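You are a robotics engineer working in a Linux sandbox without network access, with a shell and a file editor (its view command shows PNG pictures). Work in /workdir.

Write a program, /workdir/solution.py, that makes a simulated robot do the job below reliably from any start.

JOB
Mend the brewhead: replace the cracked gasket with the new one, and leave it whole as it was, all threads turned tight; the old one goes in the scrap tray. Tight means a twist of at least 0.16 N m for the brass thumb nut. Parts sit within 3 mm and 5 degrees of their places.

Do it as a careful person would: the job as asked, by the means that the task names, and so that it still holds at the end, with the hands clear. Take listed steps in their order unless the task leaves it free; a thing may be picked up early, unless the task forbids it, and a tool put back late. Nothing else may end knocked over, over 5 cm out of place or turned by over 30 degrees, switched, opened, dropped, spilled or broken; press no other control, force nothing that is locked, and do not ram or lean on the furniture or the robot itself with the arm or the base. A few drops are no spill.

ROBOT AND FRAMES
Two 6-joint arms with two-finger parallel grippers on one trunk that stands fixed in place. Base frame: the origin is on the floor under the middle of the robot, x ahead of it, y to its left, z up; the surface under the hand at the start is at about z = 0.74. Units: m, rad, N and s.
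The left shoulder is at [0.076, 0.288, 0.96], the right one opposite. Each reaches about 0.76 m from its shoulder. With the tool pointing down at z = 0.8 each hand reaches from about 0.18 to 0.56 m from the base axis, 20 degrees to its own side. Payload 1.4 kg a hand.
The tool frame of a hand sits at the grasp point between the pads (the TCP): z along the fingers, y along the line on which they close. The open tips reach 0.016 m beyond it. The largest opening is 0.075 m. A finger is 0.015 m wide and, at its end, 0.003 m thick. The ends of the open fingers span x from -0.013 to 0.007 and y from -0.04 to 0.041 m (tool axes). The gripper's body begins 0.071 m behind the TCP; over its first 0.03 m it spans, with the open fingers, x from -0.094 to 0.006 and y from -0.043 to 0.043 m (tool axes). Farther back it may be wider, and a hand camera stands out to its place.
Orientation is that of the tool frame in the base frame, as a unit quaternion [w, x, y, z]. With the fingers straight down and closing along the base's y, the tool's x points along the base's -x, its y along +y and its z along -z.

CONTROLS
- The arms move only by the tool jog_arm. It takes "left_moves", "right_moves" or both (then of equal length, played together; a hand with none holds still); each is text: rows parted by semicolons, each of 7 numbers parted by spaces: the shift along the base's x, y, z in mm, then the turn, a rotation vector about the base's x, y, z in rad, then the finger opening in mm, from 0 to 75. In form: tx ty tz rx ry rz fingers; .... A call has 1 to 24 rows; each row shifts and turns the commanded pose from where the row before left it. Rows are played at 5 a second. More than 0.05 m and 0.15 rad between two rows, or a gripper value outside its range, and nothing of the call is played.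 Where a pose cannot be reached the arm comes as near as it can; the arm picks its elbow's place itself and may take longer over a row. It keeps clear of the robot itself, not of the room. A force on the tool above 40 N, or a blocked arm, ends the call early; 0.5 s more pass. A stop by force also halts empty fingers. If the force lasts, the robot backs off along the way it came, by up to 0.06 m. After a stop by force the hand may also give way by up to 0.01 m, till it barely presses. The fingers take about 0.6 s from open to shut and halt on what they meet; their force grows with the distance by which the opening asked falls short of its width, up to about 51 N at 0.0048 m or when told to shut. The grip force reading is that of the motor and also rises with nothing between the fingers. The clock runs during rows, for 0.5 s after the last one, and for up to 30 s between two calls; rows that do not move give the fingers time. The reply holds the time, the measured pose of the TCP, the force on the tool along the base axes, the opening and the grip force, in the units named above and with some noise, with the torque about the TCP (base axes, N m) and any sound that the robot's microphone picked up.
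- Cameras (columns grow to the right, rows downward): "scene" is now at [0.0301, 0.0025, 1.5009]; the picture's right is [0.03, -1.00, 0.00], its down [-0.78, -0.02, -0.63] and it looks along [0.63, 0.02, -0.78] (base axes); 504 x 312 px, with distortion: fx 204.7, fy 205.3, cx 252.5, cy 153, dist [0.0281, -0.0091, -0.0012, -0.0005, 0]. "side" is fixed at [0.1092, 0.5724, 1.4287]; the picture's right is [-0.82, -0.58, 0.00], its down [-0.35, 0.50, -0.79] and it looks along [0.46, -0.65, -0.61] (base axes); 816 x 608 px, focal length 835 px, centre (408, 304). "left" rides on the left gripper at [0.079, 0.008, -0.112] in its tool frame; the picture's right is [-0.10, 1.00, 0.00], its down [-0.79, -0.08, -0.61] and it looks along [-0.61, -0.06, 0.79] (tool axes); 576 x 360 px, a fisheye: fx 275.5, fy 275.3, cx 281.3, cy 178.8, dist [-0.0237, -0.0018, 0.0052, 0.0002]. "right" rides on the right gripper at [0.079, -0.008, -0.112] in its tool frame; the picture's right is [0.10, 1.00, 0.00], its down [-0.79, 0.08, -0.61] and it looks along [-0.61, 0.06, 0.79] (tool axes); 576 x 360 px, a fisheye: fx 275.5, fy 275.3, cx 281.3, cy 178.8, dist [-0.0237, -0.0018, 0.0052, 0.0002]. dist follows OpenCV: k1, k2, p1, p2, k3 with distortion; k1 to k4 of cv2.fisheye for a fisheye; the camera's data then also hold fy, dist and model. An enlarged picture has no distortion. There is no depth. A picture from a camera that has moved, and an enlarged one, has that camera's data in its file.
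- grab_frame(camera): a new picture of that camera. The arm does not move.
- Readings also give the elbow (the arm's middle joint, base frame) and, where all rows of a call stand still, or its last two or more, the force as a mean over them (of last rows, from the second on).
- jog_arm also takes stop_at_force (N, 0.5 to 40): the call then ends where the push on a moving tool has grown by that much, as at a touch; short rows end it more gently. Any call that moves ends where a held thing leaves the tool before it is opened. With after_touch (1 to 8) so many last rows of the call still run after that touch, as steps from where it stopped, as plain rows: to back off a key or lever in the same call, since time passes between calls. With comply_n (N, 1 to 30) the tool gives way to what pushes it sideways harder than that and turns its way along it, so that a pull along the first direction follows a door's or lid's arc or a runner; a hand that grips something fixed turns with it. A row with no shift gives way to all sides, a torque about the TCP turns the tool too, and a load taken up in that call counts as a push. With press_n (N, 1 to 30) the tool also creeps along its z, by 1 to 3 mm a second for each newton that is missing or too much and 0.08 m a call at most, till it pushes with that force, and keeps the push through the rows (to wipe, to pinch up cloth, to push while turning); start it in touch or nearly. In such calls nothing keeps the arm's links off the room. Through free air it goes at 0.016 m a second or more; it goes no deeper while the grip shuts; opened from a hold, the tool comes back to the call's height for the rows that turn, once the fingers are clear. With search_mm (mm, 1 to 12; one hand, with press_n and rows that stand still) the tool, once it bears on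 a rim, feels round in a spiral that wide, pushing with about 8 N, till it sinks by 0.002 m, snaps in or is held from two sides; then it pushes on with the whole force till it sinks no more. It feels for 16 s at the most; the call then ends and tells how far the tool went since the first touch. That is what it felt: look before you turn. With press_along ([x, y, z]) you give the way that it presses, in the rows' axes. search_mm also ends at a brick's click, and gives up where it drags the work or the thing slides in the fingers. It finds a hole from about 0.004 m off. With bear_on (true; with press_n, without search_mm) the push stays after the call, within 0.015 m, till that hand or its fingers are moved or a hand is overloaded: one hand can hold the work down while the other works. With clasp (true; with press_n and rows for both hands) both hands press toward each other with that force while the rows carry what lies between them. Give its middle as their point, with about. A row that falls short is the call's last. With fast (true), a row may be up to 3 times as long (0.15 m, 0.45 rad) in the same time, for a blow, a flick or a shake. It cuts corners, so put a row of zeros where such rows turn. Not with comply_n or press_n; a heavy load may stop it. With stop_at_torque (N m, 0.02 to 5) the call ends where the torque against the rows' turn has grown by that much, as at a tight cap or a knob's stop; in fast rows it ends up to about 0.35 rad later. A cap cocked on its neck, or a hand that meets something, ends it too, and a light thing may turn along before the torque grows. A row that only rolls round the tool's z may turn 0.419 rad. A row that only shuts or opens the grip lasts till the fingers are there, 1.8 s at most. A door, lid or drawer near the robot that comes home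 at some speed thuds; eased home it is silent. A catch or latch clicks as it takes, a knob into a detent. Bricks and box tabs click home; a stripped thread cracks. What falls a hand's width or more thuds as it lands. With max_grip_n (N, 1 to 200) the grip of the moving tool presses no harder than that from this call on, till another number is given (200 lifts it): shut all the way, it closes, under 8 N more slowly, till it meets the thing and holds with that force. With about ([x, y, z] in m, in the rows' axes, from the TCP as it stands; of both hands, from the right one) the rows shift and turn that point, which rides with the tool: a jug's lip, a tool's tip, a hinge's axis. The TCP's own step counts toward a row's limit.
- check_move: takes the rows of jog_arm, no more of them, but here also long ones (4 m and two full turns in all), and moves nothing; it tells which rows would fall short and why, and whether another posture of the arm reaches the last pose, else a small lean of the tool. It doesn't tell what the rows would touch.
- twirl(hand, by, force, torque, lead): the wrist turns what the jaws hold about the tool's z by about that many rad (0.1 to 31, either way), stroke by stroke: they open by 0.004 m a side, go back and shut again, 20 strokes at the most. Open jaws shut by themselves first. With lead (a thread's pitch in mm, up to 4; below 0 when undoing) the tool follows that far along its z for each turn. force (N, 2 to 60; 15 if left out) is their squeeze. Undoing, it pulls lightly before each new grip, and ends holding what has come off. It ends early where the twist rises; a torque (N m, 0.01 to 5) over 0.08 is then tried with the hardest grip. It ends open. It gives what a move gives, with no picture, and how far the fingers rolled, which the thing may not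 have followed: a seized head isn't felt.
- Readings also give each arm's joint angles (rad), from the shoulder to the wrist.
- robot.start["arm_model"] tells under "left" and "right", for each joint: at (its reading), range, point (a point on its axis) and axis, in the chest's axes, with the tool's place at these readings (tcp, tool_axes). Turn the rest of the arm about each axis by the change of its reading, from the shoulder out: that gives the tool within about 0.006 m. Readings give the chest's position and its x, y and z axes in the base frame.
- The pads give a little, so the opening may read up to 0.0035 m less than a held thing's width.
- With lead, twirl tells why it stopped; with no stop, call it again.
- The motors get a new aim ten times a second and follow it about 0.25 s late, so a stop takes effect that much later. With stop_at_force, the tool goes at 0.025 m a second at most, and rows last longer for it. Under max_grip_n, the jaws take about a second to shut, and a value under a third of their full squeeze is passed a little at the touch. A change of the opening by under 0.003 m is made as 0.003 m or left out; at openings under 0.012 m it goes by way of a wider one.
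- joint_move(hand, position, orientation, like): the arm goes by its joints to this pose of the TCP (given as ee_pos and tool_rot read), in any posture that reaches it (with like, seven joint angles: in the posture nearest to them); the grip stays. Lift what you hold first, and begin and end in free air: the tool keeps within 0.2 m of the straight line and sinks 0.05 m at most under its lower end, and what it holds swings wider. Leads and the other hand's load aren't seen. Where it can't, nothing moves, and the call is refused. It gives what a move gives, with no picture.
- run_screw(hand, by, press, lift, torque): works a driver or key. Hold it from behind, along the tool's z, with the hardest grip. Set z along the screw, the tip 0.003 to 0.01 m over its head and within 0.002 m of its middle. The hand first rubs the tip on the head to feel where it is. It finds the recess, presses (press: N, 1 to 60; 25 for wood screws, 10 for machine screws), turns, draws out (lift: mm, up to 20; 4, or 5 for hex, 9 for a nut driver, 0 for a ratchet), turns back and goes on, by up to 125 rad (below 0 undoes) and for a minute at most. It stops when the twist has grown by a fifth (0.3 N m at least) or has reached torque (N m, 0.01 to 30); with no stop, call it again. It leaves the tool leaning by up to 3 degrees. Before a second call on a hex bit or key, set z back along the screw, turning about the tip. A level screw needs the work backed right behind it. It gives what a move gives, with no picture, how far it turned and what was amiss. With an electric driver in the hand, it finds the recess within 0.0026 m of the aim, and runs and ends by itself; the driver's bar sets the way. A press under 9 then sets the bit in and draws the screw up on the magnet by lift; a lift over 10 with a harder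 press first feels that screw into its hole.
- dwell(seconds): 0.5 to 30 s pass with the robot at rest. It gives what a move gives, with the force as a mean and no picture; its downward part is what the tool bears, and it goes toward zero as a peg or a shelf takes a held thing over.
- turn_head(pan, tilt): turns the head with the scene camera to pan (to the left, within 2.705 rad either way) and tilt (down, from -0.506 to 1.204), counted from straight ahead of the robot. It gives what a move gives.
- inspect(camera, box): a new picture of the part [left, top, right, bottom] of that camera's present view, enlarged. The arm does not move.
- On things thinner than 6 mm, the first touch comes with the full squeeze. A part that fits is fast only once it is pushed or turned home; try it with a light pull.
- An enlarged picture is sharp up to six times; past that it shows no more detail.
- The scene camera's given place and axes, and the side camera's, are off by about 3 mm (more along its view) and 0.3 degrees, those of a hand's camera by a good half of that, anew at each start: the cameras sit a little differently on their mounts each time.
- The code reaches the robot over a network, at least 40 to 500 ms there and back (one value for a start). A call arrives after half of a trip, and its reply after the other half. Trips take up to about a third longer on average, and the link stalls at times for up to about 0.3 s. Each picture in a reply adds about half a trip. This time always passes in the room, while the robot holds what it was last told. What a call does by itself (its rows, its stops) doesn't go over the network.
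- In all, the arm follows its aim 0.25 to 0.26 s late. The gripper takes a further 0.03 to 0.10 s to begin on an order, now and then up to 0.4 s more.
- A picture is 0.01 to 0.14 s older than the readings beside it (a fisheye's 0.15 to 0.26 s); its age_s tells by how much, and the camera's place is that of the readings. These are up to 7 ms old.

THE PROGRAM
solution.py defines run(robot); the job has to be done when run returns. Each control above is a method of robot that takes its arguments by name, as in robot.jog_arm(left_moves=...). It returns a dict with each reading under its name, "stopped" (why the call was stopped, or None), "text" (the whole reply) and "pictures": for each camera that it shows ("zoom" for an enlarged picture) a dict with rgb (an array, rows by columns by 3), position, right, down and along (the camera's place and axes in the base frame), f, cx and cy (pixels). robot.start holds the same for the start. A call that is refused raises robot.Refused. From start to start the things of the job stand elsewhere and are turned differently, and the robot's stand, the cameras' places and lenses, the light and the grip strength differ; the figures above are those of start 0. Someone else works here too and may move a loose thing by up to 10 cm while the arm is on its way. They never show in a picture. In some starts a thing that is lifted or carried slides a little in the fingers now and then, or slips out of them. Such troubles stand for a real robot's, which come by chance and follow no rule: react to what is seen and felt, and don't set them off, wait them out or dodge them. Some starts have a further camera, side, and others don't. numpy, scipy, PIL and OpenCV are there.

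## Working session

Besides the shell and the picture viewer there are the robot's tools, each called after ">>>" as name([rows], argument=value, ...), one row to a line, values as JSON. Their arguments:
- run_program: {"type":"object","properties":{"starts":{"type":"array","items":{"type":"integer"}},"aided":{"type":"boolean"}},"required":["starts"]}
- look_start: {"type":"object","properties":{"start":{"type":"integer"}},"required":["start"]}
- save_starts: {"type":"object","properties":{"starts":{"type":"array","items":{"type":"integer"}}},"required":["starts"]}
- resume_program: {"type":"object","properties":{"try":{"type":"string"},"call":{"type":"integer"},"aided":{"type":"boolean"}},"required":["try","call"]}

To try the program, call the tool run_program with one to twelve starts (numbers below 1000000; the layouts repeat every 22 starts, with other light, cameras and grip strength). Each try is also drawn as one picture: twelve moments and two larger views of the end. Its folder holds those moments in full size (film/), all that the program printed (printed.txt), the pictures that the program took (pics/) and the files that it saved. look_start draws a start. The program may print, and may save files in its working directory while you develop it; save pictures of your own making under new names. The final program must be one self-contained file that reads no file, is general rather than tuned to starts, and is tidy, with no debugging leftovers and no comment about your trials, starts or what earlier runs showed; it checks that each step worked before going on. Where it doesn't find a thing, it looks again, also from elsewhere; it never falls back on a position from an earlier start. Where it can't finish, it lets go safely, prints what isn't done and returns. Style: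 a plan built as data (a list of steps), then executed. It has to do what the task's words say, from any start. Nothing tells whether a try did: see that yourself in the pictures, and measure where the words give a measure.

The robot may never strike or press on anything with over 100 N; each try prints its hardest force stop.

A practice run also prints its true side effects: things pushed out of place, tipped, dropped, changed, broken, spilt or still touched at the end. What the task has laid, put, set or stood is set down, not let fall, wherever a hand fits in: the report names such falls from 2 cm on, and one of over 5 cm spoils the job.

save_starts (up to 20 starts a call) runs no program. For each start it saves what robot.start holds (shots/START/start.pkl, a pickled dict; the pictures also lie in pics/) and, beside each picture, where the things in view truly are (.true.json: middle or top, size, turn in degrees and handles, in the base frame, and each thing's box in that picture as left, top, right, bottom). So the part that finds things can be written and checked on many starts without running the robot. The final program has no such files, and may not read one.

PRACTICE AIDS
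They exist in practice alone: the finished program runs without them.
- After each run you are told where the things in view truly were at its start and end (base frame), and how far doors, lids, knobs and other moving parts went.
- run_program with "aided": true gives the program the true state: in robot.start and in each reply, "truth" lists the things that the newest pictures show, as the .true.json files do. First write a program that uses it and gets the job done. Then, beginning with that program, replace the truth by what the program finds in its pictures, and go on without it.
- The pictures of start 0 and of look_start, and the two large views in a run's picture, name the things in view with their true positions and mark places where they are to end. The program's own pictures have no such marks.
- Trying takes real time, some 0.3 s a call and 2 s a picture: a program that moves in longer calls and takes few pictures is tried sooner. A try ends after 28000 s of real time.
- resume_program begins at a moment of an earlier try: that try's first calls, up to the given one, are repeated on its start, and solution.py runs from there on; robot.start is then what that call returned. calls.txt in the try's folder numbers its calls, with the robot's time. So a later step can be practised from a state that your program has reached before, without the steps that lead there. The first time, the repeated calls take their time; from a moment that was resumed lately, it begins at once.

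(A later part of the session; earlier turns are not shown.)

```bash
cd /workdir && cat > dev/n.sh <<'EOF'
#!/bin/bash
# n.sh RUN : compact notes
sed 's/ sd \[[^]]*\]//; s/  */ /g; s/ [0-9.]*s$//; s/thumb //; s/check_hold/hold/; s/\[ /[/g; s/ \]/]/g; s/, /,/g' /workdir/runs/$1/notes.txt
EOF
chmod +x dev/n.sh; dev/n.sh 010_start5 | sed -n '/STEP 9/,/STEP 13/p' | grep -v "find f\|best_grasp" | cut -c1-150 | awk 'NR<=48 || (NR%6==0 || NR%6==1) || NR>76'; dev/n.sh 010_start5 | sed -n '/STEP 14/,$p' | grep "tight\|REPLY\|released" | sed 's/lag \[[^ ]* [^ ]* [^ ]* [^ ]* [^ ]* /lag /; s/ t0//g; s/550,//g' | cut -c1-150
```

```text
[371 586s] ==== STEP 9 fit the new gasket
[375 599s] see True new gasket [482.9 -88.9 745.8] y0 t0.0 | [484,-87,746] y-85.0 t0
[377 601s] trim [0.9 -0.2 3.4 0.1 -0. 0.]
[383 606s] sink True [-0. -0.2 -0.2 0.2 0.2 -0.1] pressure 0.0 F 0.9 idle 0.9 trail [0.4 0.6 8.4 0.3 -0.1 0.1]
[385 608s] hold w 8.6 new gasket [484.4 -91.5 745.9] y0 t0.4 | [486,-90,746] y-93.0 t0
[387 610s] hold w 8.6 new gasket [481.1 -88.3 756.] y0 t0.7 | [482,-86,756] y-92.0 t1
[390 614s] hold w 8.6 new gasket [550.6 129.5 833.6] y0 t0.4 | [550,129,834] y-92.0 t1
[391 616s] trim [-1. -0.3 2.8 0.2 0.2 -0.1]
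[397 620s] sink True [0.2 0.7 -0.4 0.2 0.2 -0.2] pressure 0.0 F 1.3 idle 1.3 trail [0.1 0.5 8.7 0.3 -0. -0.]
[399 620s] hold w 8.6 new gasket [549.9 130.5 806.3] y-0 t0.2 | [550,131,807] y-92.0 t0
[402 623s] trim [0.3 0.2 -0.4 0.1 0. -0.2]
[408 628s] sink False [0.7 0.1 4.6 -0.1 -0.1 -0.1] pressure 8.6 F 4.1 idle 0.2 trail [-1.6 -0.3 7.1 0.3 0.3 -0.3]
[409 628s] hold w 8.6 new gasket [550.3 130.4 795.4] y-0 t0.2 | [551,130,796] y-92.0 t0
[414 632s] see True new gasket [550.5 129.9 795.9] y-0 t0.0 | [551,130,796] y-92.0 t0
[414 632s] ==== STEP 10 put the shower screen back
[417 636s] see True shower screen [325.4 90.5 752.1] y-0 t0.0 | [326,90,751] y-89.0 t0
[421 640s] trim [-0.4 0.3 0.7 -0.1 0. 0.3]
[426 644s] sink True [-1. 0.4 0. -0. 0.2 0.3] pressure 0.0 F 1.0 idle 1.0 trail [-1.1 -2. 6.6 -0.2 0.2 0.3]
[428 645s] hold w 36.7 shower screen [325.7 90.7 751.6] y-0 t0.8 | [325,90,751] y-89.0 t0
[430 647s] hold w 36.7 shower screen [323.3 93.4 768.9] y-0 t1.5 | [322,92,768] y-90.0 t1
[433 652s] hold w 36.7 shower screen [547.8 130.1 845.1] y0 t0.4 | [548,130,845] y-89.0 t0
[434 653s] trim [-0.9 0.1 2.7 0.3 0. -0.1]
[440 658s] sink True [0.6 -0.3 -0.6 0.2 -0. -0.] pressure 0.0 F -0.3 idle -0.3 trail [-1.4 -0.6 7.9 0.4 0.1 0.2]
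[442 658s] hold w 36.7 shower screen [550.2 129.7 818.7] y-0 t0.2 | [550,129,819] y-89.0 t0
[444 659s] trim [0.1 0.2 0.1 -0.1 0.2 0.]
[450 664s] sink False [1.2 -0.1 5.1 -0.3 -0.2 -0.1] pressure 6.0 F 3.8 idle 0.3 trail [-0.9 -0.1 8.4 0.3 0.2 0.2]
[451 664s] hold w 36.7 shower screen [550.8 129.6 807.2] y-0 t0.4 | [551,130,807] y-89.0 t0
[456 668s] see True shower screen [551.2 129.8 807.5] y-0 t0.0 | [552,130,807] y-89.0 t0
[456 668s] ==== STEP 11 put the clamp plate back
[459 673s] see True clamp plate [387. 246.2 743.9] y-0 t0.0 | [385,249,744] y-90.0 t0
[461 675s] trim [-0.4 -0.6 2. 0. -0.1 -0.2]
[467 680s] sink True [-0.6 -0.3 -0. -0. -0.3 -0.4] pressure 0.0 F 0.7 idle 0.7 trail [0.9 -0.4 7.1 0.2 -0. -0.1]
[469 682s] hold w 54.4 clamp plate [384.6 243.8 743.1] y-1 t0.3 | [383,247,745] y-91.0 t0
[471 684s] hold w 54.4 clamp plate [382. 243.9 759.4] y-1 t0.7 | [380,247,761] y-91.0 t1
[474 688s] hold w 54.4 clamp plate [549. 132.5 865.6] y-0 t0.3 | [549,134,866] y-90.0 t1
[477 691s] trim [0. 0. 0.5 0.1 -0. 0.]
[483 696s] sink True [-0.2 -0.1 -0.8 0. -0.3 0.2] pressure 0.0 F 0.7 idle 0.7 trail [-1.6 0.7 8.2 0.2 -0.1 -0.1]
[485 696s] hold w 54.4 clamp plate [549.9 129.8 840.4] y0 t0.4 | [550,131,841] y-89.0 t0
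[485 696s] trim [-0.2 -0.2 0.4 -0. -0.4 0.2]
[497 705s] sink False [0.2 0.5 3.8 -0.2 -0.5 0.2] pressure 5.69 F 4.1 idle 0.0 trail [-0.4 -1. 7.7 0. -0.2 -0.]
[498 705s] hold w 54.4 clamp plate [550.1 131. 810.4] y1 t0.1 | [550,131,811] y-89.0 t0
[503 710s] see True clamp plate [550. 131.1 810.7] y1 t0.0 | [550,131,810] y-89.0 t0
[503 710s] ==== STEP 12 screw on the first nut
[506 714s] see True first nut [395.8 129.4 748.5] y0 t0.0 | [404,63,748] y-71.0 t0 [395,130,748] y-90.0 t0
[508 716s] trim [0.7 0.4 2.5 -0. -0.3 0.2]
[514 721s] sink True [-1.3 1.8 -0.9 0.2 -0. 0.3] pressure 0.0 F 1.6 idle 1.6 trail [-2.1 1. 6.8 0.1 0.3 0.]
[516 722s] hold w 25.6 first nut [395.4 129.6 748.9] y0 t0.5 | [404,63,748] y-71.0 t0 [395,129,749] y-96.0 t0
[518 724s] hold w 25.6 first nut [391.3 132.1 765.6] y0 t1.4 | [404,63,748] y-71.0 t0 [390,132,765] y-96.0 t1
[521 728s] hold w 25.6 first nut [549.7 80.4 872.8] y49 t0.6 | [404,63,748] y-71.0 t0 [550,80,873] y-47.0 t1
[546 747s] sink False [-0. 0.3 5.2 -0.1 -0.2 0.] pressure 4.4 F 1.3 idle -1.8 trail [-3.2 -0.9 2.7 0.2 0.7 -0.1]
[547 747s] hold w 25.6 first nut [549.6 84.3 831.5] y49 t0.5 | [404,63,748] y-71.0 t0 [550,84,831] y-46.0 t0
[554 766s] turn 0.0 w 25.6 lag [-0.2 -0. 6.9 0.1 -0.3 0.5] F 0.3 T 0.11
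[556 769s] see True first nut [549.6 82.8 830.3] y49 t0.0 | [404,63,748] y-71.0 t0 [550,84,831] y42.0 t0
[563 789s] turn 0.0 w 25.6 lag [0.3 0.7 3.2 0.4 -0.3 0.5] F -0.2 T 0.03
[565 792s] see True first nut [549.1 82.4 829.8] y49 t0.0 | [404,63,748] y-71.0 t0 [550,84,830] y132.0 t0
[572 812s] turn 0.0 w 25.6 lag [-0.1 -1.4 4. 0.1 -0.3 0.3] F 0.4 T 0.07
[574 815s] see True first nut [550. 82.8 829.] y49 t0.0 | [404,63,748] y-71.0 t0 [550,84,829] y-138.0 t0
[580 831s] see True first nut [549.4 82.9 827.9] y49 t0.0 | [404,63,748] y-71.0 t0 [550,84,828] y43.0 t0
[581 835s] turn 0.0 w 25.6 lag [0.4 0.4 3.4 -0. -0.4 0.7] F 0.5 T 0.09
[583 838s] see True first nut [549.6 82.4 828.] y49 t0.0 | [404,63,748] y-71.0 t0 [550,84,828] y-48.0 t0
[584 843s] turn 0.0 w 25.6 lag [0. 0.5 3.7 0.4 -0.3 0.6] F -0.1 T 0.12
[586 846s] see True first nut [549.7 83.3 828.] y49 t0.0 | [404,63,748] y-71.0 t0 [550,84,827] y-138.0 t0
[587 850s] turn 0.0 w 25.6 lag [0. -0.4 3.4 0.5 -0.4 0.6] F 0.1 T 0.08
[589 854s] see True first nut [549.3 82.5 827.4] y49 t0.0 | [404,63,748] y-71.0 t0 [550,84,827] y133.0 t0
[590 858s] turn 0.0 w 25.6 lag [0.5 0.4 2.5 0.4 -0. 0.3] F 0.2 T 0.08
[592 862s] see True first nut [549.4 82.2 827.1] y49 t0.0 | [404,63,748] y-71.0 t0 [550,84,827] y42.0 t0
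[593 866s] turn 0.0 w 25.6 lag [0.8 -0. 2.3 0.2 -0.5 0.7] F 0.6 T 0.09
[595 870s] see True first nut [549.9 82.5 826.8] y49 t0.0 | [404,63,748] y-71.0 t0 [550,84,826] y-48.0 t0
[596 874s] turn 0.0 w 25.6 lag [0. -1. 2.8 -0. -0.3 0.3] F 0.5 T 0.05
[598 877s] see True first nut [549.5 83. 826.1] y49 t0.0 | [404,63,748] y-71.0 t0 [550,84,826] y-138.0 t0
[599 882s] turn 0.0 w 25.6 lag [0.2 1.1 3.2 0.3 -0.4 0.5] F -0.5 T 0.09
[601 885s] see True first nut [549.4 82.9 826.2] y49 t0.0 | [404,63,748] y-71.0 t0 [550,84,826] y132.0 t0
[602 890s] turn 0.0 w 25.6 lag [-0. 0.1 3.6 0.7 -0.5 0.7] F -0.3 T 0.05
[604 893s] see True first nut [549.3 82.7 825.3] y49 t0.0 | [404,63,748] y-71.0 t0 [550,84,826] y43.0 t0
[605 898s] turn 0.0 w 25.6 lag [-0.1 -1.5 1.2 0.2 -0.2 0.3] F -0.3 T 0.09
[607 901s] see True first nut [549. 83.2 825.1] y49 t0.0 | [404,63,748] y-71.0 t0 [550,84,825] y-48.0 t0
[608 905s] turn 0.0 w 25.6 lag [0.2 -0.3 2.8 0.2 -0.3 0.5] F -0.1 T 0.09
[610 908s] see True first nut [549.1 82.9 824.5] y49 t0.0 | [404,63,748] y-71.0 t0 [550,84,825] y-138.0 t0
[610 908s] ==== STEP 13 screw on the second nut
[690 1078s] ==== STEP 14 tighten the first nut
[703 1090s] tight 0 5 lag 0.3] T -0.08 w 25.2 [176,825] y-5.0 [84,825] y-142.0
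[704 1091s] tight 0 10 lag 0.4] T 0.05 w 25.2 [176,825] y-5.0 [84,825] y-147.0
[705 1092s] tight 0 15 lag 0.4] T 0.12 w 25.2 [176,825] y-5.0 [84,825] y-152.0
[706 1092s] tight 0 20 lag 0.7] T 0.1 w 25.2 [176,825] y-5.0 [84,825] y-157.0
[707 1093s] tight 0 25 lag 0.5] T 0.08 w 25.2 [176,825] y-5.0 [84,825] y-162.0
[708 1094s] tight 0 30 lag 0.5] T 0.09 w 25.2 [176,825] y-5.0 [84,825] y-167.0
[709 1094s] tight 0 35 lag 0.8] T 0.07 w 25.2 [176,825] y-5.0 [84,825] y-172.0
[710 1095s] tight 0 40 lag 0.7] T 0.08 w 25.2 [176,825] y-5.0 [84,825] y-177.0
[711 1096s] tight 0 45 lag 0.8] T 0.05 w 25.2 [176,825] y-5.0 [84,825] y178.0
[712 1097s] tight 0 50 lag 0.3] T 0.07 w 25.2 [176,825] y-5.0 [84,825] y173.0
[713 1098s] tight 0 55 lag 0.5] T 0.07 w 25.2 [176,825] y-5.0 [84,825] y168.0
[714 1098s] tight 0 60 lag 0.7] T 0.09 w 25.2 [176,825] y-5.0 [84,825] y163.0
[715 1099s] tight 0 65 lag 0.5] T 0.12 w 25.2 [176,825] y-5.0 [84,825] y158.0
[716 1100s] tight 0 70 lag 0.8] T 0.1 w 25.2 [176,825] y-5.0 [84,825] y154.0
[717 1101s] tight 0 75 lag 0.6] T 0.1 w 25.2 [176,825] y-5.0 [84,825] y148.0
[718 1101s] tight 0 80 lag 0.8] T 0.07 w 25.2 [176,825] y-5.0 [84,825] y143.0
[719 1102s] tight 0 85 lag 0.5] T 0.1 w 25.2 [176,825] y-5.0 [84,825] y138.0
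[720 1103s] tight 0 90 lag 0.7] T 0.08 w 25.2 [176,825] y-5.0 [84,825] y133.0
[724 1109s] tight 1 5 lag 1.2] T 0.07 w 25.2 [176,825] y-5.0 [84,825] y130.0
[725 1110s] tight 1 10 lag 0.6] T 0.03 w 25.2 [176,825] y-5.0 [84,825] y124.0
[726 1111s] tight 1 15 lag 1.] T 0.04 w 25.2 [176,825] y-5.0 [84,825] y120.0
[727 1111s] tight 1 20 lag 0.5] T 0.08 w 25.2 [176,825] y-5.0 [84,825] y114.0
[728 1112s] tight 1 25 lag 0.8] T 0.08 w 25.2 [176,825] y-5.0 [84,825] y109.0
[729 1113s] tight 1 30 lag 0.7] T 0.1 w 25.2 [176,825] y-5.0 [84,825] y104.0
[730 1114s] tight 1 35 lag 0.8] T 0.11 w 25.2 [176,825] y-5.0 [84,825] y100.0
[731 1115s] tight 1 40 lag 0.5] T 0.1 w 25.2 [176,825] y-5.0 [84,824] y94.0
[732 1115s] tight 1 45 lag 0.5] T 0.08 w 25.2 [176,825] y-5.0 [84,824] y89.0
[733 1116s] tight 1 50 lag 0.6] T 0.09 w 25.2 [176,825] y-5.0 [84,824] y84.0
[734 1117s] tight 1 55 lag 0.7] T 0.11 w 25.2 [176,825] y-5.0 [84,824] y80.0
[735 1118s] tight 1 60 lag 0.5] T 0.07 w 25.2 [176,825] y-5.0 [84,824] y74.0
[736 1119s] tight 1 65 lag 0.6] T 0.07 w 25.2 [176,825] y-5.0 [84,824] y69.0
[737 1120s] tight 1 70 lag 0.6] T 0.1 w 25.2 [176,825] y-5.0 [84,824] y64.0
[738 1120s] tight 1 75 lag 0.4] T 0.12 w 25.2 [176,825] y-5.0 [84,824] y59.0
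[739 1121s] tight 1 80 lag 0.3] T 0.11 w 25.2 [176,825] y-5.0 [84,824] y54.0
[740 1122s] tight 1 85 lag 0.9] T 0.1 w 25.2 [176,825] y-5.0 [84,824] y50.0
[741 1123s] tight 1 90 lag 0.3] T 0.13 w 25.2 [176,825] y-5.0 [84,824] y44.0
[745 1128s] tight 2 5 lag 0.8] T 0.12 w 25.2 [176,825] y-5.0 [84,824] y40.0
[746 1129s] tight 2 10 lag 0.8] T 0.08 w 25.2 [176,825] y-5.0 [84,824] y35.0
[747 1130s] tight 2 15 lag 0.7] T 0.06 w 25.2 [176,825] y-5.0 [84,824] y30.0
[748 1131s] tight 2 20 lag 0.5] T 0.05 w 25.2 [176,825] y-5.0 [84,824] y25.0
[749 1132s] tight 2 25 lag 0.7] T 0.09 w 25.2 [176,825] y-5.0 [84,824] y20.0
[750 1132s] tight 2 30 lag 0.5] T 0.06 w 25.2 [176,825] y-5.0 [84,824] y15.0
[751 1133s] tight 2 35 lag 0.5] T 0.06 w 25.2 [176,825] y-5.0 [84,824] y10.0
[752 1134s] tight 2 40 lag 0.5] T 0.08 w 25.2 [176,825] y-5.0 [84,824] y5.0
[753 1135s] tight 2 45 lag 0.8] T 0.1 w 25.2 [176,825] y-5.0 [84,824] y0.0
[754 1135s] tight 2 50 lag 0.6] T 0.09 w 25.2 [176,825] y-5.0 [84,824] y-5.0
[755 1136s] tight 2 55 lag 0.5] T 0.09 w 25.2 [176,825] y-5.0 [84,824] y-10.0
[756 1137s] tight 2 60 lag 0.8] T 0.1 w 25.2 [176,825] y-5.0 [84,824] y-15.0
[757 1138s] tight 2 65 lag 0.7] T 0.03 w 25.2 [176,825] y-5.0 [84,824] y-20.0
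[758 1138s] tight 2 70 lag 0.7] T 0.13 w 25.2 [176,825] y-5.0 [84,824] y-25.0
[759 1139s] tight 2 75 lag 1.3] T 0.18 w 25.2 [176,825] y-5.0 [84,824] y-30.0
[760 1140s] tight 2 80 lag 1.8] T 0.3 w 25.2 [176,825] y-5.0 [84,824] y-34.0
[761 1141s] tight 2 85 lag 1.6] T 0.32 w 25.2 [176,825] y-5.0 [84,824] y-39.0
[762 1142s] tight 2 90 lag 1.9] T 0.38 w 25.2 [176,825] y-5.0 [84,824] y-44.0
[766 1147s] tight 3 5 lag 2.2] T 0.51 w 25.2 [176,825] y-5.0 [84,824] y-47.0
[767 1148s] released [176,825] y-5.0 [84,824] y-46.0
[768 1149s] ==== STEP 15 tighten the second nut
[781 1160s] tight 0 5 lag 1.] T 0.06 w 26.6 [176,825] y-9.0 [84,824] y-46.0
[782 1161s] tight 0 10 lag 0.4] T 0.11 w 26.6 [176,825] y-15.0 [84,824] y-46.0
[783 1162s] tight 0 15 lag 0.3] T 0.07 w 26.6 [176,825] y-20.0 [84,824] y-46.0
[784 1162s] tight 0 20 lag 0.7] T 0.05 w 26.6 [176,825] y-25.0 [84,824] y-46.0
[785 1163s] tight 0 25 lag 0.4] T 0.07 w 26.6 [176,825] y-30.0 [84,824] y-46.0
[786 1164s] tight 0 30 lag 0.5] T 0.08 w 26.6 [176,825] y-35.0 [84,824] y-46.0
[787 1165s] tight 0 35 lag 0.4] T 0.1 w 26.6 [176,825] y-40.0 [84,824] y-46.0
[788 1166s] tight 0 40 lag 0.3] T 0.1 w 26.6 [176,825] y-45.0 [84,824] y-46.0
[789 1166s] tight 0 45 lag 0.5] T 0.12 w 26.6 [176,825] y-50.0 [84,824] y-46.0
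[790 1167s] tight 0 50 lag 0.5] T 0.08 w 26.6 [176,825] y-55.0 [84,824] y-46.0
[791 1168s] tight 0 55 lag 0.7] T 0.11 w 26.6 [176,825] y-60.0 [84,824] y-46.0
[792 1169s] tight 0 60 lag 0.3] T 0.08 w 26.6 [176,825] y-65.0 [84,824] y-46.0
[793 1170s] tight 0 65 lag 0.6] T 0.1 w 26.6 [176,825] y-70.0 [84,824] y-46.0
[794 1170s] tight 0 70 lag 0.5] T 0.08 w 26.6 [176,825] y-75.0 [84,824] y-46.0
[795 1171s] tight 0 75 lag 0.6] T 0.07 w 26.6 [176,825] y-80.0 [84,824] y-46.0
[796 1172s] tight 0 80 lag 0.4] T 0.07 w 26.6 [176,825] y-85.0 [84,824] y-46.0
[797 1173s] tight 0 85 lag 0.4] T 0.11 w 26.6 [176,825] y-90.0 [84,824] y-46.0
[798 1174s] tight 0 90 lag 0.5] T 0.11 w 26.6 [176,825] y-95.0 [84,824] y-46.0
[799 1174s] tight 0 95 lag 0.3] T 0.08 w 26.6 [176,825] y-100.0 [84,824] y-46.0
[800 1175s] tight 0 100 lag 0.4] T 0.05 w 26.6 [176,825] y-105.0 [84,824] y-46.0
[801 1176s] tight 0 105 lag 0.4] T 0.07 w 26.6 [176,825] y-110.0 [84,824] y-46.0
[802 1177s] tight 0 110 lag 0.3] T 0.06 w 26.6 [176,825] y-115.0 [84,824] y-46.0
[803 1178s] tight 0 115 lag 0.4] T 0.06 w 26.6 [176,825] y-120.0 [84,824] y-46.0
[807 1184s] tight 1 5 lag 0.6] T 0.07 w 25.2 [176,825] y-121.0 [84,824] y-46.0
[808 1184s] tight 1 10 lag 0.6] T 0.08 w 25.2 [176,825] y-126.0 [84,824] y-46.0
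[809 1185s] tight 1 15 lag 0.9] T 0.08 w 25.2 [176,825] y-131.0 [84,824] y-46.0
[810 1186s] tight 1 20 lag 1.] T 0.01 w 25.2 [176,825] y-136.0 [84,824] y-46.0
[811 1186s] tight 1 25 lag 0.3] T 0.08 w 25.2 [176,825] y-141.0 [84,824] y-46.0
[812 1187s] tight 1 30 lag 0.9] T 0.09 w 25.2 [176,825] y-146.0 [84,824] y-46.0
[813 1188s] tight 1 35 lag 0.6] T 0.07 w 25.2 [176,825] y-151.0 [84,824] y-46.0
[814 1189s] tight 1 40 lag 0.7] T 0.03 w 25.2 [176,825] y-156.0 [84,824] y-46.0
[815 1190s] tight 1 45 lag 0.7] T 0.06 w 25.2 [176,825] y-161.0 [84,824] y-46.0
[816 1190s] tight 1 50 lag 0.7] T 0.09 w 25.2 [176,825] y-165.0 [84,824] y-46.0
[817 1191s] tight 1 55 lag 0.7] T 0.08 w 25.2 [176,825] y-170.0 [84,824] y-46.0
[818 1192s] tight 1 60 lag 0.6] T 0.14 w 25.2 [176,825] y-176.0 [84,824] y-46.0
[819 1193s] tight 1 65 lag 0.8] T 0.09 w 25.2 [176,825] y180.0 [84,824] y-46.0
[820 1194s] tight 1 70 lag 0.7] T 0.05 w 25.2 [176,825] y175.0 [84,824] y-46.0
[821 1195s] tight 1 75 lag 0.3] T 0.08 w 25.2 [176,825] y169.0 [84,824] y-46.0
[822 1195s] tight 1 80 lag 0.5] T 0.03 w 25.2 [176,825] y164.0 [84,824] y-46.0
[823 1196s] tight 1 85 lag 0.7] T 0.07 w 25.2 [176,825] y160.0 [84,824] y-46.0
[824 1197s] tight 1 90 lag 0.6] T 0.12 w 25.2 [176,825] y155.0 [84,824] y-46.0
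[825 1198s] tight 1 95 lag 0.5] T 0.09 w 25.2 [176,824] y149.0 [84,824] y-46.0
[826 1198s] tight 1 100 lag 1.] T 0.12 w 25.2 [176,824] y145.0 [84,824] y-46.0
[827 1199s] tight 1 105 lag 0.5] T 0.09 w 25.2 [176,824] y140.0 [84,824] y-46.0
[828 1200s] tight 1 110 lag 0.4] T 0.14 w 25.2 [176,824] y135.0 [84,824] y-46.0
[829 1201s] tight 1 115 lag 0.3] T 0.12 w 25.2 [176,824] y130.0 [84,824] y-46.0
[833 1207s] tight 2 5 lag 0.9] T 0.1 w 26.6 [176,824] y125.0 [84,824] y-46.0
[834 1208s] tight 2 10 lag 0.4] T 0.1 w 26.6 [176,824] y120.0 [84,824] y-46.0
[835 1209s] tight 2 15 lag 0.6] T 0.08 w 26.6 [176,824] y115.0 [84,824] y-46.0
[836 1210s] tight 2 20 lag 0.7] T 0.09 w 26.6 [176,824] y110.0 [84,824] y-46.0
[837 1210s] tight 2 25 lag 0.6] T 0.09 w 26.6 [176,824] y105.0 [84,824] y-46.0
[838 1211s] tight 2 30 lag 0.7] T 0.09 w 26.6 [176,824] y100.0 [84,824] y-46.0
[839 1212s] tight 2 35 lag 0.6] T 0.07 w 26.6 [176,824] y95.0 [84,824] y-46.0
[840 1213s] tight 2 40 lag 0.6] T 0.07 w 26.6 [176,824] y89.0 [84,824] y-46.0
[841 1214s] tight 2 45 lag 0.6] T 0.11 w 26.6 [176,824] y84.0 [84,824] y-46.0
[842 1214s] tight 2 50 lag 0.7] T 0.08 w 26.6 [176,824] y80.0 [84,824] y-46.0
[843 1215s] tight 2 55 lag 0.6] T 0.08 w 26.6 [176,824] y75.0 [84,824] y-46.0
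[844 1216s] tight 2 60 lag 0.6] T 0.1 w 26.6 [176,824] y69.0 [84,824] y-46.0
[845 1217s] tight 2 65 lag 0.7] T 0.09 w 26.6 [176,824] y64.0 [84,824] y-46.0
[846 1218s] tight 2 70 lag 0.3] T 0.07 w 26.6 [176,824] y59.0 [84,824] y-46.0
[847 1218s] tight 2 75 lag 0.8] T 0.08 w 26.6 [176,824] y54.0 [84,824] y-46.0
[848 1219s] tight 2 80 lag 0.6] T 0.11 w 26.6 [176,824] y49.0 [84,824] y-46.0
[849 1220s] tight 2 85 lag 0.7] T 0.09 w 26.6 [176,824] y44.0 [84,824] y-46.0
[850 1221s] tight 2 90 lag 0.4] T 0.12 w 26.6 [176,824] y39.0 [84,824] y-46.0
[851 1222s] tight 2 95 lag 0.5] T 0.18 w 26.6 [176,824] y34.0 [84,824] y-46.0
[852 1222s] tight 2 100 lag 1.2] T 0.16 w 26.6 [176,824] y30.0 [84,824] y-46.0
[853 1223s] tight 2 105 lag 1.4] T 0.24 w 26.6 [176,824] y25.0 [84,824] y-46.0
[854 1224s] tight 2 110 lag 1.2] T 0.2 w 26.6 [176,824] y20.0 [84,824] y-46.0
[855 1225s] tight 2 115 lag 1.2] T 0.36 w 26.6 [176,824] y15.0 [84,824] y-46.0
[859 1231s] tight 3 5 lag 0.6] T 0.21 w 25.2 [176,824] y15.0 [84,824] y-46.0
[860 1232s] tight 3 10 lag 1.4] T 0.31 w 25.2 [176,824] y10.0 [84,824] y-46.0
[861 1232s] tight 3 15 lag 2.9] T 0.66 w 25.2 [176,824] y9.0 [84,824] y-46.0
[862 1233s] tight 3 20 lag 4.8] T 0.97 w 25.6 [176,824] y9.0 [84,824] y-46.0
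[863 1234s] tight 3 25 lag 4.4] T 0.8 w 25.9 [176,824] y9.0 [84,824] y-46.0
[864 1235s] tight 3 30 lag 3.8] T 0.67 w 26.6 [176,824] y9.0 [84,824] y-46.0
[865 1236s] tight 3 35 lag 3.3] T 0.54 w 26.6 [176,824] y9.0 [84,824] y-46.0
[866 1237s] tight 3 40 lag 2.7] T 0.45 w 26.6 [176,824] y9.0 [84,824] y-46.0
[867 1238s] tight 3 45 lag 1.9] T 0.29 w 26.6 [176,824] y9.0 [84,824] y-46.0
[868 1238s] tight 3 50 lag 1.2] T 0.15 w 25.9 [176,824] y9.0 [84,824] y-46.0
[869 1240s] tight 3 55 lag 1.1] T 0.24 w 25.2 [176,824] y9.0 [84,824] y-46.0
[870 1240s] tight 3 60 lag 3.8] T 0.74 w 25.2 [176,824] y9.0 [84,824] y-46.0
[871 1241s] tight 3 65 lag 5.2] T 1.02 w 25.2 [176,824] y9.0 [84,824] y-46.0
[872 1242s] tight 3 70 lag 4.9] T 0.87 w 25.9 [176,824] y9.0 [84,824] y-46.0
[873 1243s] tight 3 75 lag 4.1] T 0.79 w 26.6 [176,824] y9.0 [84,824] y-46.0
[874 1243s] tight 3 80 lag 3.3] T 0.59 w 27.0 [176,824] y9.0 [84,824] y-46.0
[875 1244s] tight 3 85 lag 2.5] T 0.48 w 26.6 [176,824] y9.0 [84,824] y-46.0
[876 1245s] tight 3 90 lag 1.5] T 0.3 w 26.6 [176,824] y9.0 [84,824] y-46.0
[877 1246s] tight 3 95 lag 1.1] T 0.17 w 25.9 [176,824] y9.0 [84,824] y-46.0
[878 1247s] tight 3 100 lag 0.6] T 0.1 w 25.2 [176,824] y9.0 [84,824] y-46.0
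[879 1247s] tight 3 105 lag 3.4] T 0.62 w 25.2 [176,824] y9.0 [84,824] y-46.0
[880 1248s] tight 3 110 lag 4.3] T 0.95 w 25.6 [176,824] y9.0 [84,824] y-46.0
[881 1249s] tight 3 115 lag 3.6] T 0.77 w 26.3 [176,824] y9.0 [84,824] y-46.0
[885 1255s] tight 4 5 lag 0.4] T 0.03 w 25.9 [176,824] y9.0 [84,824] y-46.0
[886 1256s] tight 4 10 lag 0.7] T 0.05 w 25.2 [176,824] y9.0 [84,824] y-46.0
[887 1257s] tight 4 15 lag 3.] T 0.58 w 24.8 [176,824] y9.0 [84,824] y-46.0
[888 1257s] tight 4 20 lag 4.6] T 0.95 w 25.6 [176,824] y9.0 [84,824] y-46.0
[889 1258s] tight 4 25 lag 4.4] T 0.85 w 25.9 [176,824] y9.0 [84,824] y-46.0
[890 1259s] tight 4 30 lag 4.1] T 0.75 w 26.6 [176,824] y9.0 [84,824] y-46.0
[891 1260s] tight 4 35 lag 3.7] T 0.63 w 26.6 [176,824] y9.0 [84,824] y-46.0
[892 1260s] tight 4 40 lag 2.9] T 0.46 w 27.0 [176,824] y9.0 [84,824] y-46.0
[893 1261s] tight 4 45 lag 1.9] T 0.28 w 26.6 [176,824] y9.0 [84,824] y-46.0
[894 1262s] tight 4 50 lag 1.] T 0.16 w 25.9 [176,824] y9.0 [84,824] y-46.0
[895 1263s] tight 4 55 lag 0.9] T 0.19 w 25.2 [176,824] y9.0 [84,824] y-46.0
[896 1264s] tight 4 60 lag 3.2] T 0.58 w 24.8 [176,824] y9.0 [84,824] y-46.0
[897 1264s] tight 4 65 lag 5.3] T 1.15 w 25.2 [176,824] y9.0 [84,824] y-46.0
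[898 1265s] tight 4 70 lag 4.9] T 0.75 w 25.9 [176,824] y9.0 [84,824] y-46.0
[899 1266s] tight 4 75 lag 4.] T 0.7 w 26.6 [176,824] y9.0 [84,824] y-46.0
[900 1267s] tight 4 80 lag 3.3] T 0.59 w 27.0 [176,824] y9.0 [84,824] y-46.0
[901 1267s] tight 4 85 lag 2.6] T 0.47 w 27.0 [176,824] y9.0 [84,824] y-46.0
[902 1268s] tight 4 90 lag 1.6] T 0.28 w 26.6 [176,824] y9.0 [84,824] y-46.0
[903 1269s] tight 4 95 lag 1.1] T 0.17 w 25.9 [176,824] y9.0 [84,824] y-46.0
[904 1270s] tight 4 100 lag 0.7] T 0.17 w 25.2 [176,824] y9.0 [84,824] y-46.0
[905 1270s] tight 4 105 lag 2.8] T 0.59 w 24.8 [176,824] y9.0 [84,824] y-46.0
[906 1271s] tight 4 110 lag 4.4] T 0.95 w 25.6 [176,824] y9.0 [84,824] y-46.0
[907 1272s] tight 4 115 lag 4.] T 0.86 w 25.9 [176,824] y9.0 [84,824] y-46.0
[911 1279s] tight 5 5 lag 0.7] T 0.06 w 25.9 [176,824] y9.0 [84,824] y-46.0
[912 1280s] tight 5 10 lag 0.4] T 0.18 w 25.6 [176,824] y9.0 [84,824] y-46.0
[913 1280s] tight 5 15 lag 2.7] T 0.64 w 25.6 [176,824] y9.0 [84,824] y-46.0
[914 1281s] tight 5 20 lag 4.4] T 0.78 w 25.6 [176,824] y9.0 [84,824] y-46.0
[915 1282s] tight 5 25 lag 4.] T 0.78 w 26.3 [176,824] y9.0 [84,824] y-46.0
[916 1283s] tight 5 30 lag 3.9] T 0.75 w 26.6 [176,824] y9.0 [84,824] y-46.0
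[917 1284s] tight 5 35 lag 3.4] T 0.58 w 26.6 [176,824] y9.0 [84,824] y-46.0
[918 1284s] tight 5 40 lag 3.] T 0.43 w 27.0 [176,824] y9.0 [84,824] y-46.0
[919 1285s] tight 5 45 lag 1.9] T 0.3 w 26.6 [176,824] y9.0 [84,824] y-46.0
[920 1286s] tight 5 50 lag 1.2] T 0.18 w 25.9 [176,824] y9.0 [84,824] y-46.0
[921 1287s] tight 5 55 lag 0.8] T 0.22 w 25.2 [176,824] y9.0 [84,824] y-46.0
[922 1287s] tight 5 60 lag 3.8] T 0.67 w 25.2 [176,824] y9.0 [84,824] y-46.0
[923 1288s] tight 5 65 lag 4.6] T 0.82 w 25.6 [176,824] y9.0 [84,824] y-46.0
[924 1289s] tight 5 70 lag 4.7] T 0.76 w 25.9 [176,824] y9.0 [84,824] y-46.0
[925 1290s] tight 5 75 lag 4.] T 0.77 w 26.6 [176,824] y9.0 [84,824] y-46.0
[926 1290s] tight 5 80 lag 3.6] T 0.58 w 26.6 [176,824] y9.0 [84,824] y-46.0
[927 1291s] tight 5 85 lag 2.6] T 0.42 w 27.0 [176,824] y9.0 [84,824] y-46.0
[928 1292s] tight 5 90 lag 2.] T 0.29 w 26.6 [176,824] y9.0 [84,824] y-46.0
[929 1293s] tight 5 95 lag 1.3] T 0.14 w 25.9 [176,824] y9.0 [84,824] y-46.0
[930 1294s] tight 5 100 lag 0.9] T 0.09 w 25.2 [176,824] y9.0 [84,824] y-46.0
[931 1294s] tight 5 105 lag 2.7] T 0.56 w 25.2 [176,824] y9.0 [84,824] y-46.0
[932 1295s] tight 5 110 lag 3.8] T 0.85 w 25.6 [176,824] y9.0 [84,824] y-46.0
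[933 1296s] tight 5 115 lag 3.7] T 0.8 w 25.9 [176,824] y9.0 [84,824] y-46.0
[936 1301s] released [176,824] y9.0 [84,824] y-46.0
```

```bash
cd /workdir && for s in 0 3; do dev/n.sh 010_start$s | tail -8 | head -5| cut -c1-260; done; echo; dev/n.sh 010_start8 | tail -13 | cut -c1-130; echo; dev/n.sh 010_start9 | grep -A7 "see.*cracked.*281" | head -9 | cut -c1-130; echo;  dev/n.sh 010_start10 | tail -15 | grep -v find | cut -c1-130; cat runs/010_start*/notes.txt | grep REPLY | sed 's/.*REPLY//; s/[0-9.-]\+/N/g' | sort | uniq -c | sort -rn | cut -c1-300; for s in 0 1 2 3 4 5 6 7 8 9 10 11; do echo -n "$s: "; dev/n.sh 010_start$s | grep " turn " | awk '$4!="0.0"{printf "%s ", $4}'; dev/n.sh 010_start$s | grep "sink True" | sed 's/.*trail \[//' | awk '{printf "t%s ", $3}'; echo; done
```

```text
[320 543s] REPLY jog_arm ["left hand out of reach,approached as far as the arm can: row 1 (row 1: the arm would meet the robot's body; short by 0.005 m and 0.0 rad)"] 
[321 544s] REPLY jog_arm ["left hand out of reach,approached as far as the arm can: row 1 (row 1: the arm would meet the robot's body; short by 0.005 m and 0.0 rad)"] 
[322 545s] REPLY jog_arm ["left hand out of reach,approached as far as the arm can: row 1 (row 1: the arm would meet the robot's body; short by 0.005 m and 0.0 rad)"] 
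[323 546s] REPLY jog_arm ["left hand out of reach,approached as far as the arm can: row 1 (row 1: the arm would meet the robot's body; short by 0.006 m and 0.0 rad)"] 
[323 546s] sink False [40.7 16.6 25.4 -0. 1.3 0.] pressure 12.14 F -0.8 idle 2.2 trail [0.1 1.3 -3. -0.2 -0.2 0.1]
[324 586s] REPLY jog_arm ["left hand out of reach,approached as far as the arm can: row 1 (row 1: the arm would meet the robot's body; short by 0.018 m and 0.0 rad)"] 
[325 587s] REPLY jog_arm ["left hand out of reach,approached as far as the arm can: row 1 (row 1: the arm would meet the robot's body; short by 0.018 m and 0.0 rad)"] 
[325 587s] trim [39.8 19. 8.3 0.5 0.1 -0.6]
[326 588s] REPLY jog_arm ["left hand out of reach,approached as far as the arm can: row 1 (row 1: the arm would meet the robot's body; short by 0.005 m and 0.0 rad)"] 
[326 588s] sink False [39.8 19. 37.3 0.5 0.1 -0.6] pressure 32.93 F 1.5 idle 2.3 trail [2. 0.4 9.4 -0.2 -0.2 0.]

[323 566s] find f0323_090_GASKET score 0.87 moved [1.1 1. 1.3 -0.1 -0.1 0.]
[323 566s] see True cracked gasket [366.3 -8.6 747.6] y0 t0.0 | [368,-11,746] y-94.0 t0
[325 573s] best_grasp right cracked gasket 44
[328 579s] find f0328_091_BODY score 0.79 moved [-1.6 0.3 -0.2 0.4 -0.1 -0.2]
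[329 579s] find f0329_092_GASKET score 0.06 moved [24.6 14.8 1.9 -0. -0.3 -0.]
[329 579s] see False cracked gasket [366.3 -8.6 747.6] y0 t0.0 | [425,-4,746] y-94.0 t0
[335 587s] find f0335_093_GASKET score 0.14 moved [-18.7 48.7 -0. -0. -0. -0.]
[336 587s] find f0336_094_GASKET score 0.24 moved [-16.2 -52.2 -0.1 -0. 0. 0.]
[337 587s] find f0337_095_GASKET score 0.37 moved [38.2 17.8 0.5 0. -0. 0.]
[338 587s] find f0338_096_GASKET score 0.26 moved [3.3 23.2 0.4 0. -0. -0.]
[339 587s] find f0339_097_GASKET score 0.94 moved [7. 1.7 -0.4 0. 0. 0.]
[339 587s] spot_from_head True cracked gasket [426. -3.3 745.1] y0 t0.0 | [425,-4,746] y-94.0 t0
[339 587s] FAILED Stuck('the cracked gasket has been moved')

[336 613s] see False cracked gasket [353.3 -0.6 747.1] y0 t0.0 | [281,23,746] y-83.0 t0
[342 621s] find f0342_097_GASKET score 0.38 moved [5.2 38.9 0.9 0. -0. 0.]
[343 621s] find f0343_098_GASKET score 0.37 moved [37.5 28.7 0.7 -0. -0.1 -0.]
[344 621s] find f0344_099_GASKET score 0.38 moved [55. -36. 0.1 -0. 0. 0.]
[345 621s] find f0345_100_GASKET score 0.38 moved [12.9 -49.7 0.1 0. 0. -0.]
[346 621s] find f0346_101_GASKET score 0.26 moved [-1.2 -45.5 -0.1 -0. -0. -0.]
[347 621s] find f0347_102_GASKET score 0.26 moved [-10.6 44.8 -0.1 -0. -0. -0.]
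[348 621s] find f0348_103_GASKET score 0.28 moved [-1.6 -24.3 0. 0. 0. 0.]

[177 366s] see True second nut [549.8 176.5 828.5] y0 t0.0 | [550,176,829] y-160.0 t0 [395,129,748] y-65.0 t0
[178 371s] turn 0.0 w 26.8 lag [0.8 1.3 10.8 -0. -0.5 -0.7] F 0.2 T -0.1
[180 374s] see True second nut [550.8 176.1 829.2] y0 t0.0 | [550,176,829] y-44.0 t0 [395,129,748] y-65.0 t0
[181 379s] turn 0.0 w 24.7 lag [-0.7 -2.1 9.9 -0.5 -0.3 -0.7] F -0.9 T -0.08
[183 383s] see True second nut [549.9 176.4 828.9] y0 t0.0 | [550,176,830] y66.0 t0 [395,129,748] y-65.0 t0
[184 387s] turn 0.0 w 26.8 lag [0.1 -1.4 11.1 0.1 -0.2 -0.7] F 0.5 T -0.07
[186 391s] see True second nut [550.1 176.5 830.] y0 t0.0 | [550,176,830] y-178.0 t0 [395,129,748] y-65.0 t0
[188 397s] turn 1.3 w 24.7 lag [-0.6 -0.5 -3.8 -0.3 0.4 -0.1] F -5.8 T -0.08
[191 401s] see True second nut [550. 176.7 830.2] y0 t0.0 | [550,176,830] y-69.0 t0 [395,129,748] y-65.0 t0
[192 406s] RAISED in turn Mishap('the fingers have lost the second nut')
[192 406s] FAILED Stuck('the fingers have lost the second nut')
     50  jog_arm ["left hand out of reach, approached as far as the arm can: row N (row N: the arm would meet the robot's body; short by N m and N rad)"] 
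      1  jog_arm ['stopped in row N (left hand): the held thing left the tool; the commanded pose is now the measured one'] 
0: 1.2 1.4 0.6 1.3 10.7 1.5 1.2 0.6 0.9 1.2 10.0 t2.2 t0.5 t-2.8 t-2.4 t-3. 
1: 1.1 1.4 11.0 0.8 0.9 1.2 0.5 10.0 t5.2 t0.4 t-2.7 
2: 0.8 1.1 1.9 12.4 1.5 0.4 0.6 0.9 6.5 t2.8 t4.6 t7.6 t7.2 t7.4 
3: 1.4 1.1 1.6 0.5 12.0 1.2 1.1 0.8 0.9 10.0 t4.2 t8.8 t8.6 t7.8 t9.4 
4: 0.4 0.3 1.1 11.0 1.5 0.9 1.1 1.3 7.9 t3.2 t1.8 t4.1 t3.2 t3.4 
5: 1.3 1.3 1.1 1.0 8.1 0.5 1.0 1.1 1.5 8.9 t2. t5.1 t8.2 t8.5 t9.7 t2.7 t8.4 t8.7 t6.6 t7.9 t7.1 t8.2 t6.8 t4.9 t4.1 t4.5 t1.3 t2.1 
6: 1.1 1.2 1.2 12.2 1.2 1.1 1.1 1.0 9.1 t0.2 t4.6 t7.7 t5.1 t5.4 t1.6 t5.4 
7: 1.0 1.4 1.0 14.8 0.9 1.2 1.7 0.8 10.4 t-1.5 t8.2 t9.5 t9.4 t9.1 t2.9 t8.5 
8: 1.4 1.4 11.7 1.8 1.2 1.3 0.6 10.1 t4.8 t4.6 t4.9 t4.9 t5.6 
9: 0.7 0.6 -0.1 10.6 1.2 0.7 0.8 0.7 0.7 1.5 8.7 t1.7 t5.8 t7.1 t5.1 t6.7 
10: 0.9 1.0 1.1 0.9 17.0 1.3 in t1.6 t7.9 
11: 1.2 1.1 1.9 1.4 1.3 13.9 0.2 0.9 0.6 0.6 8.8 t1.2 t1.5 t-3.2 t-2.9 t-3. 
```

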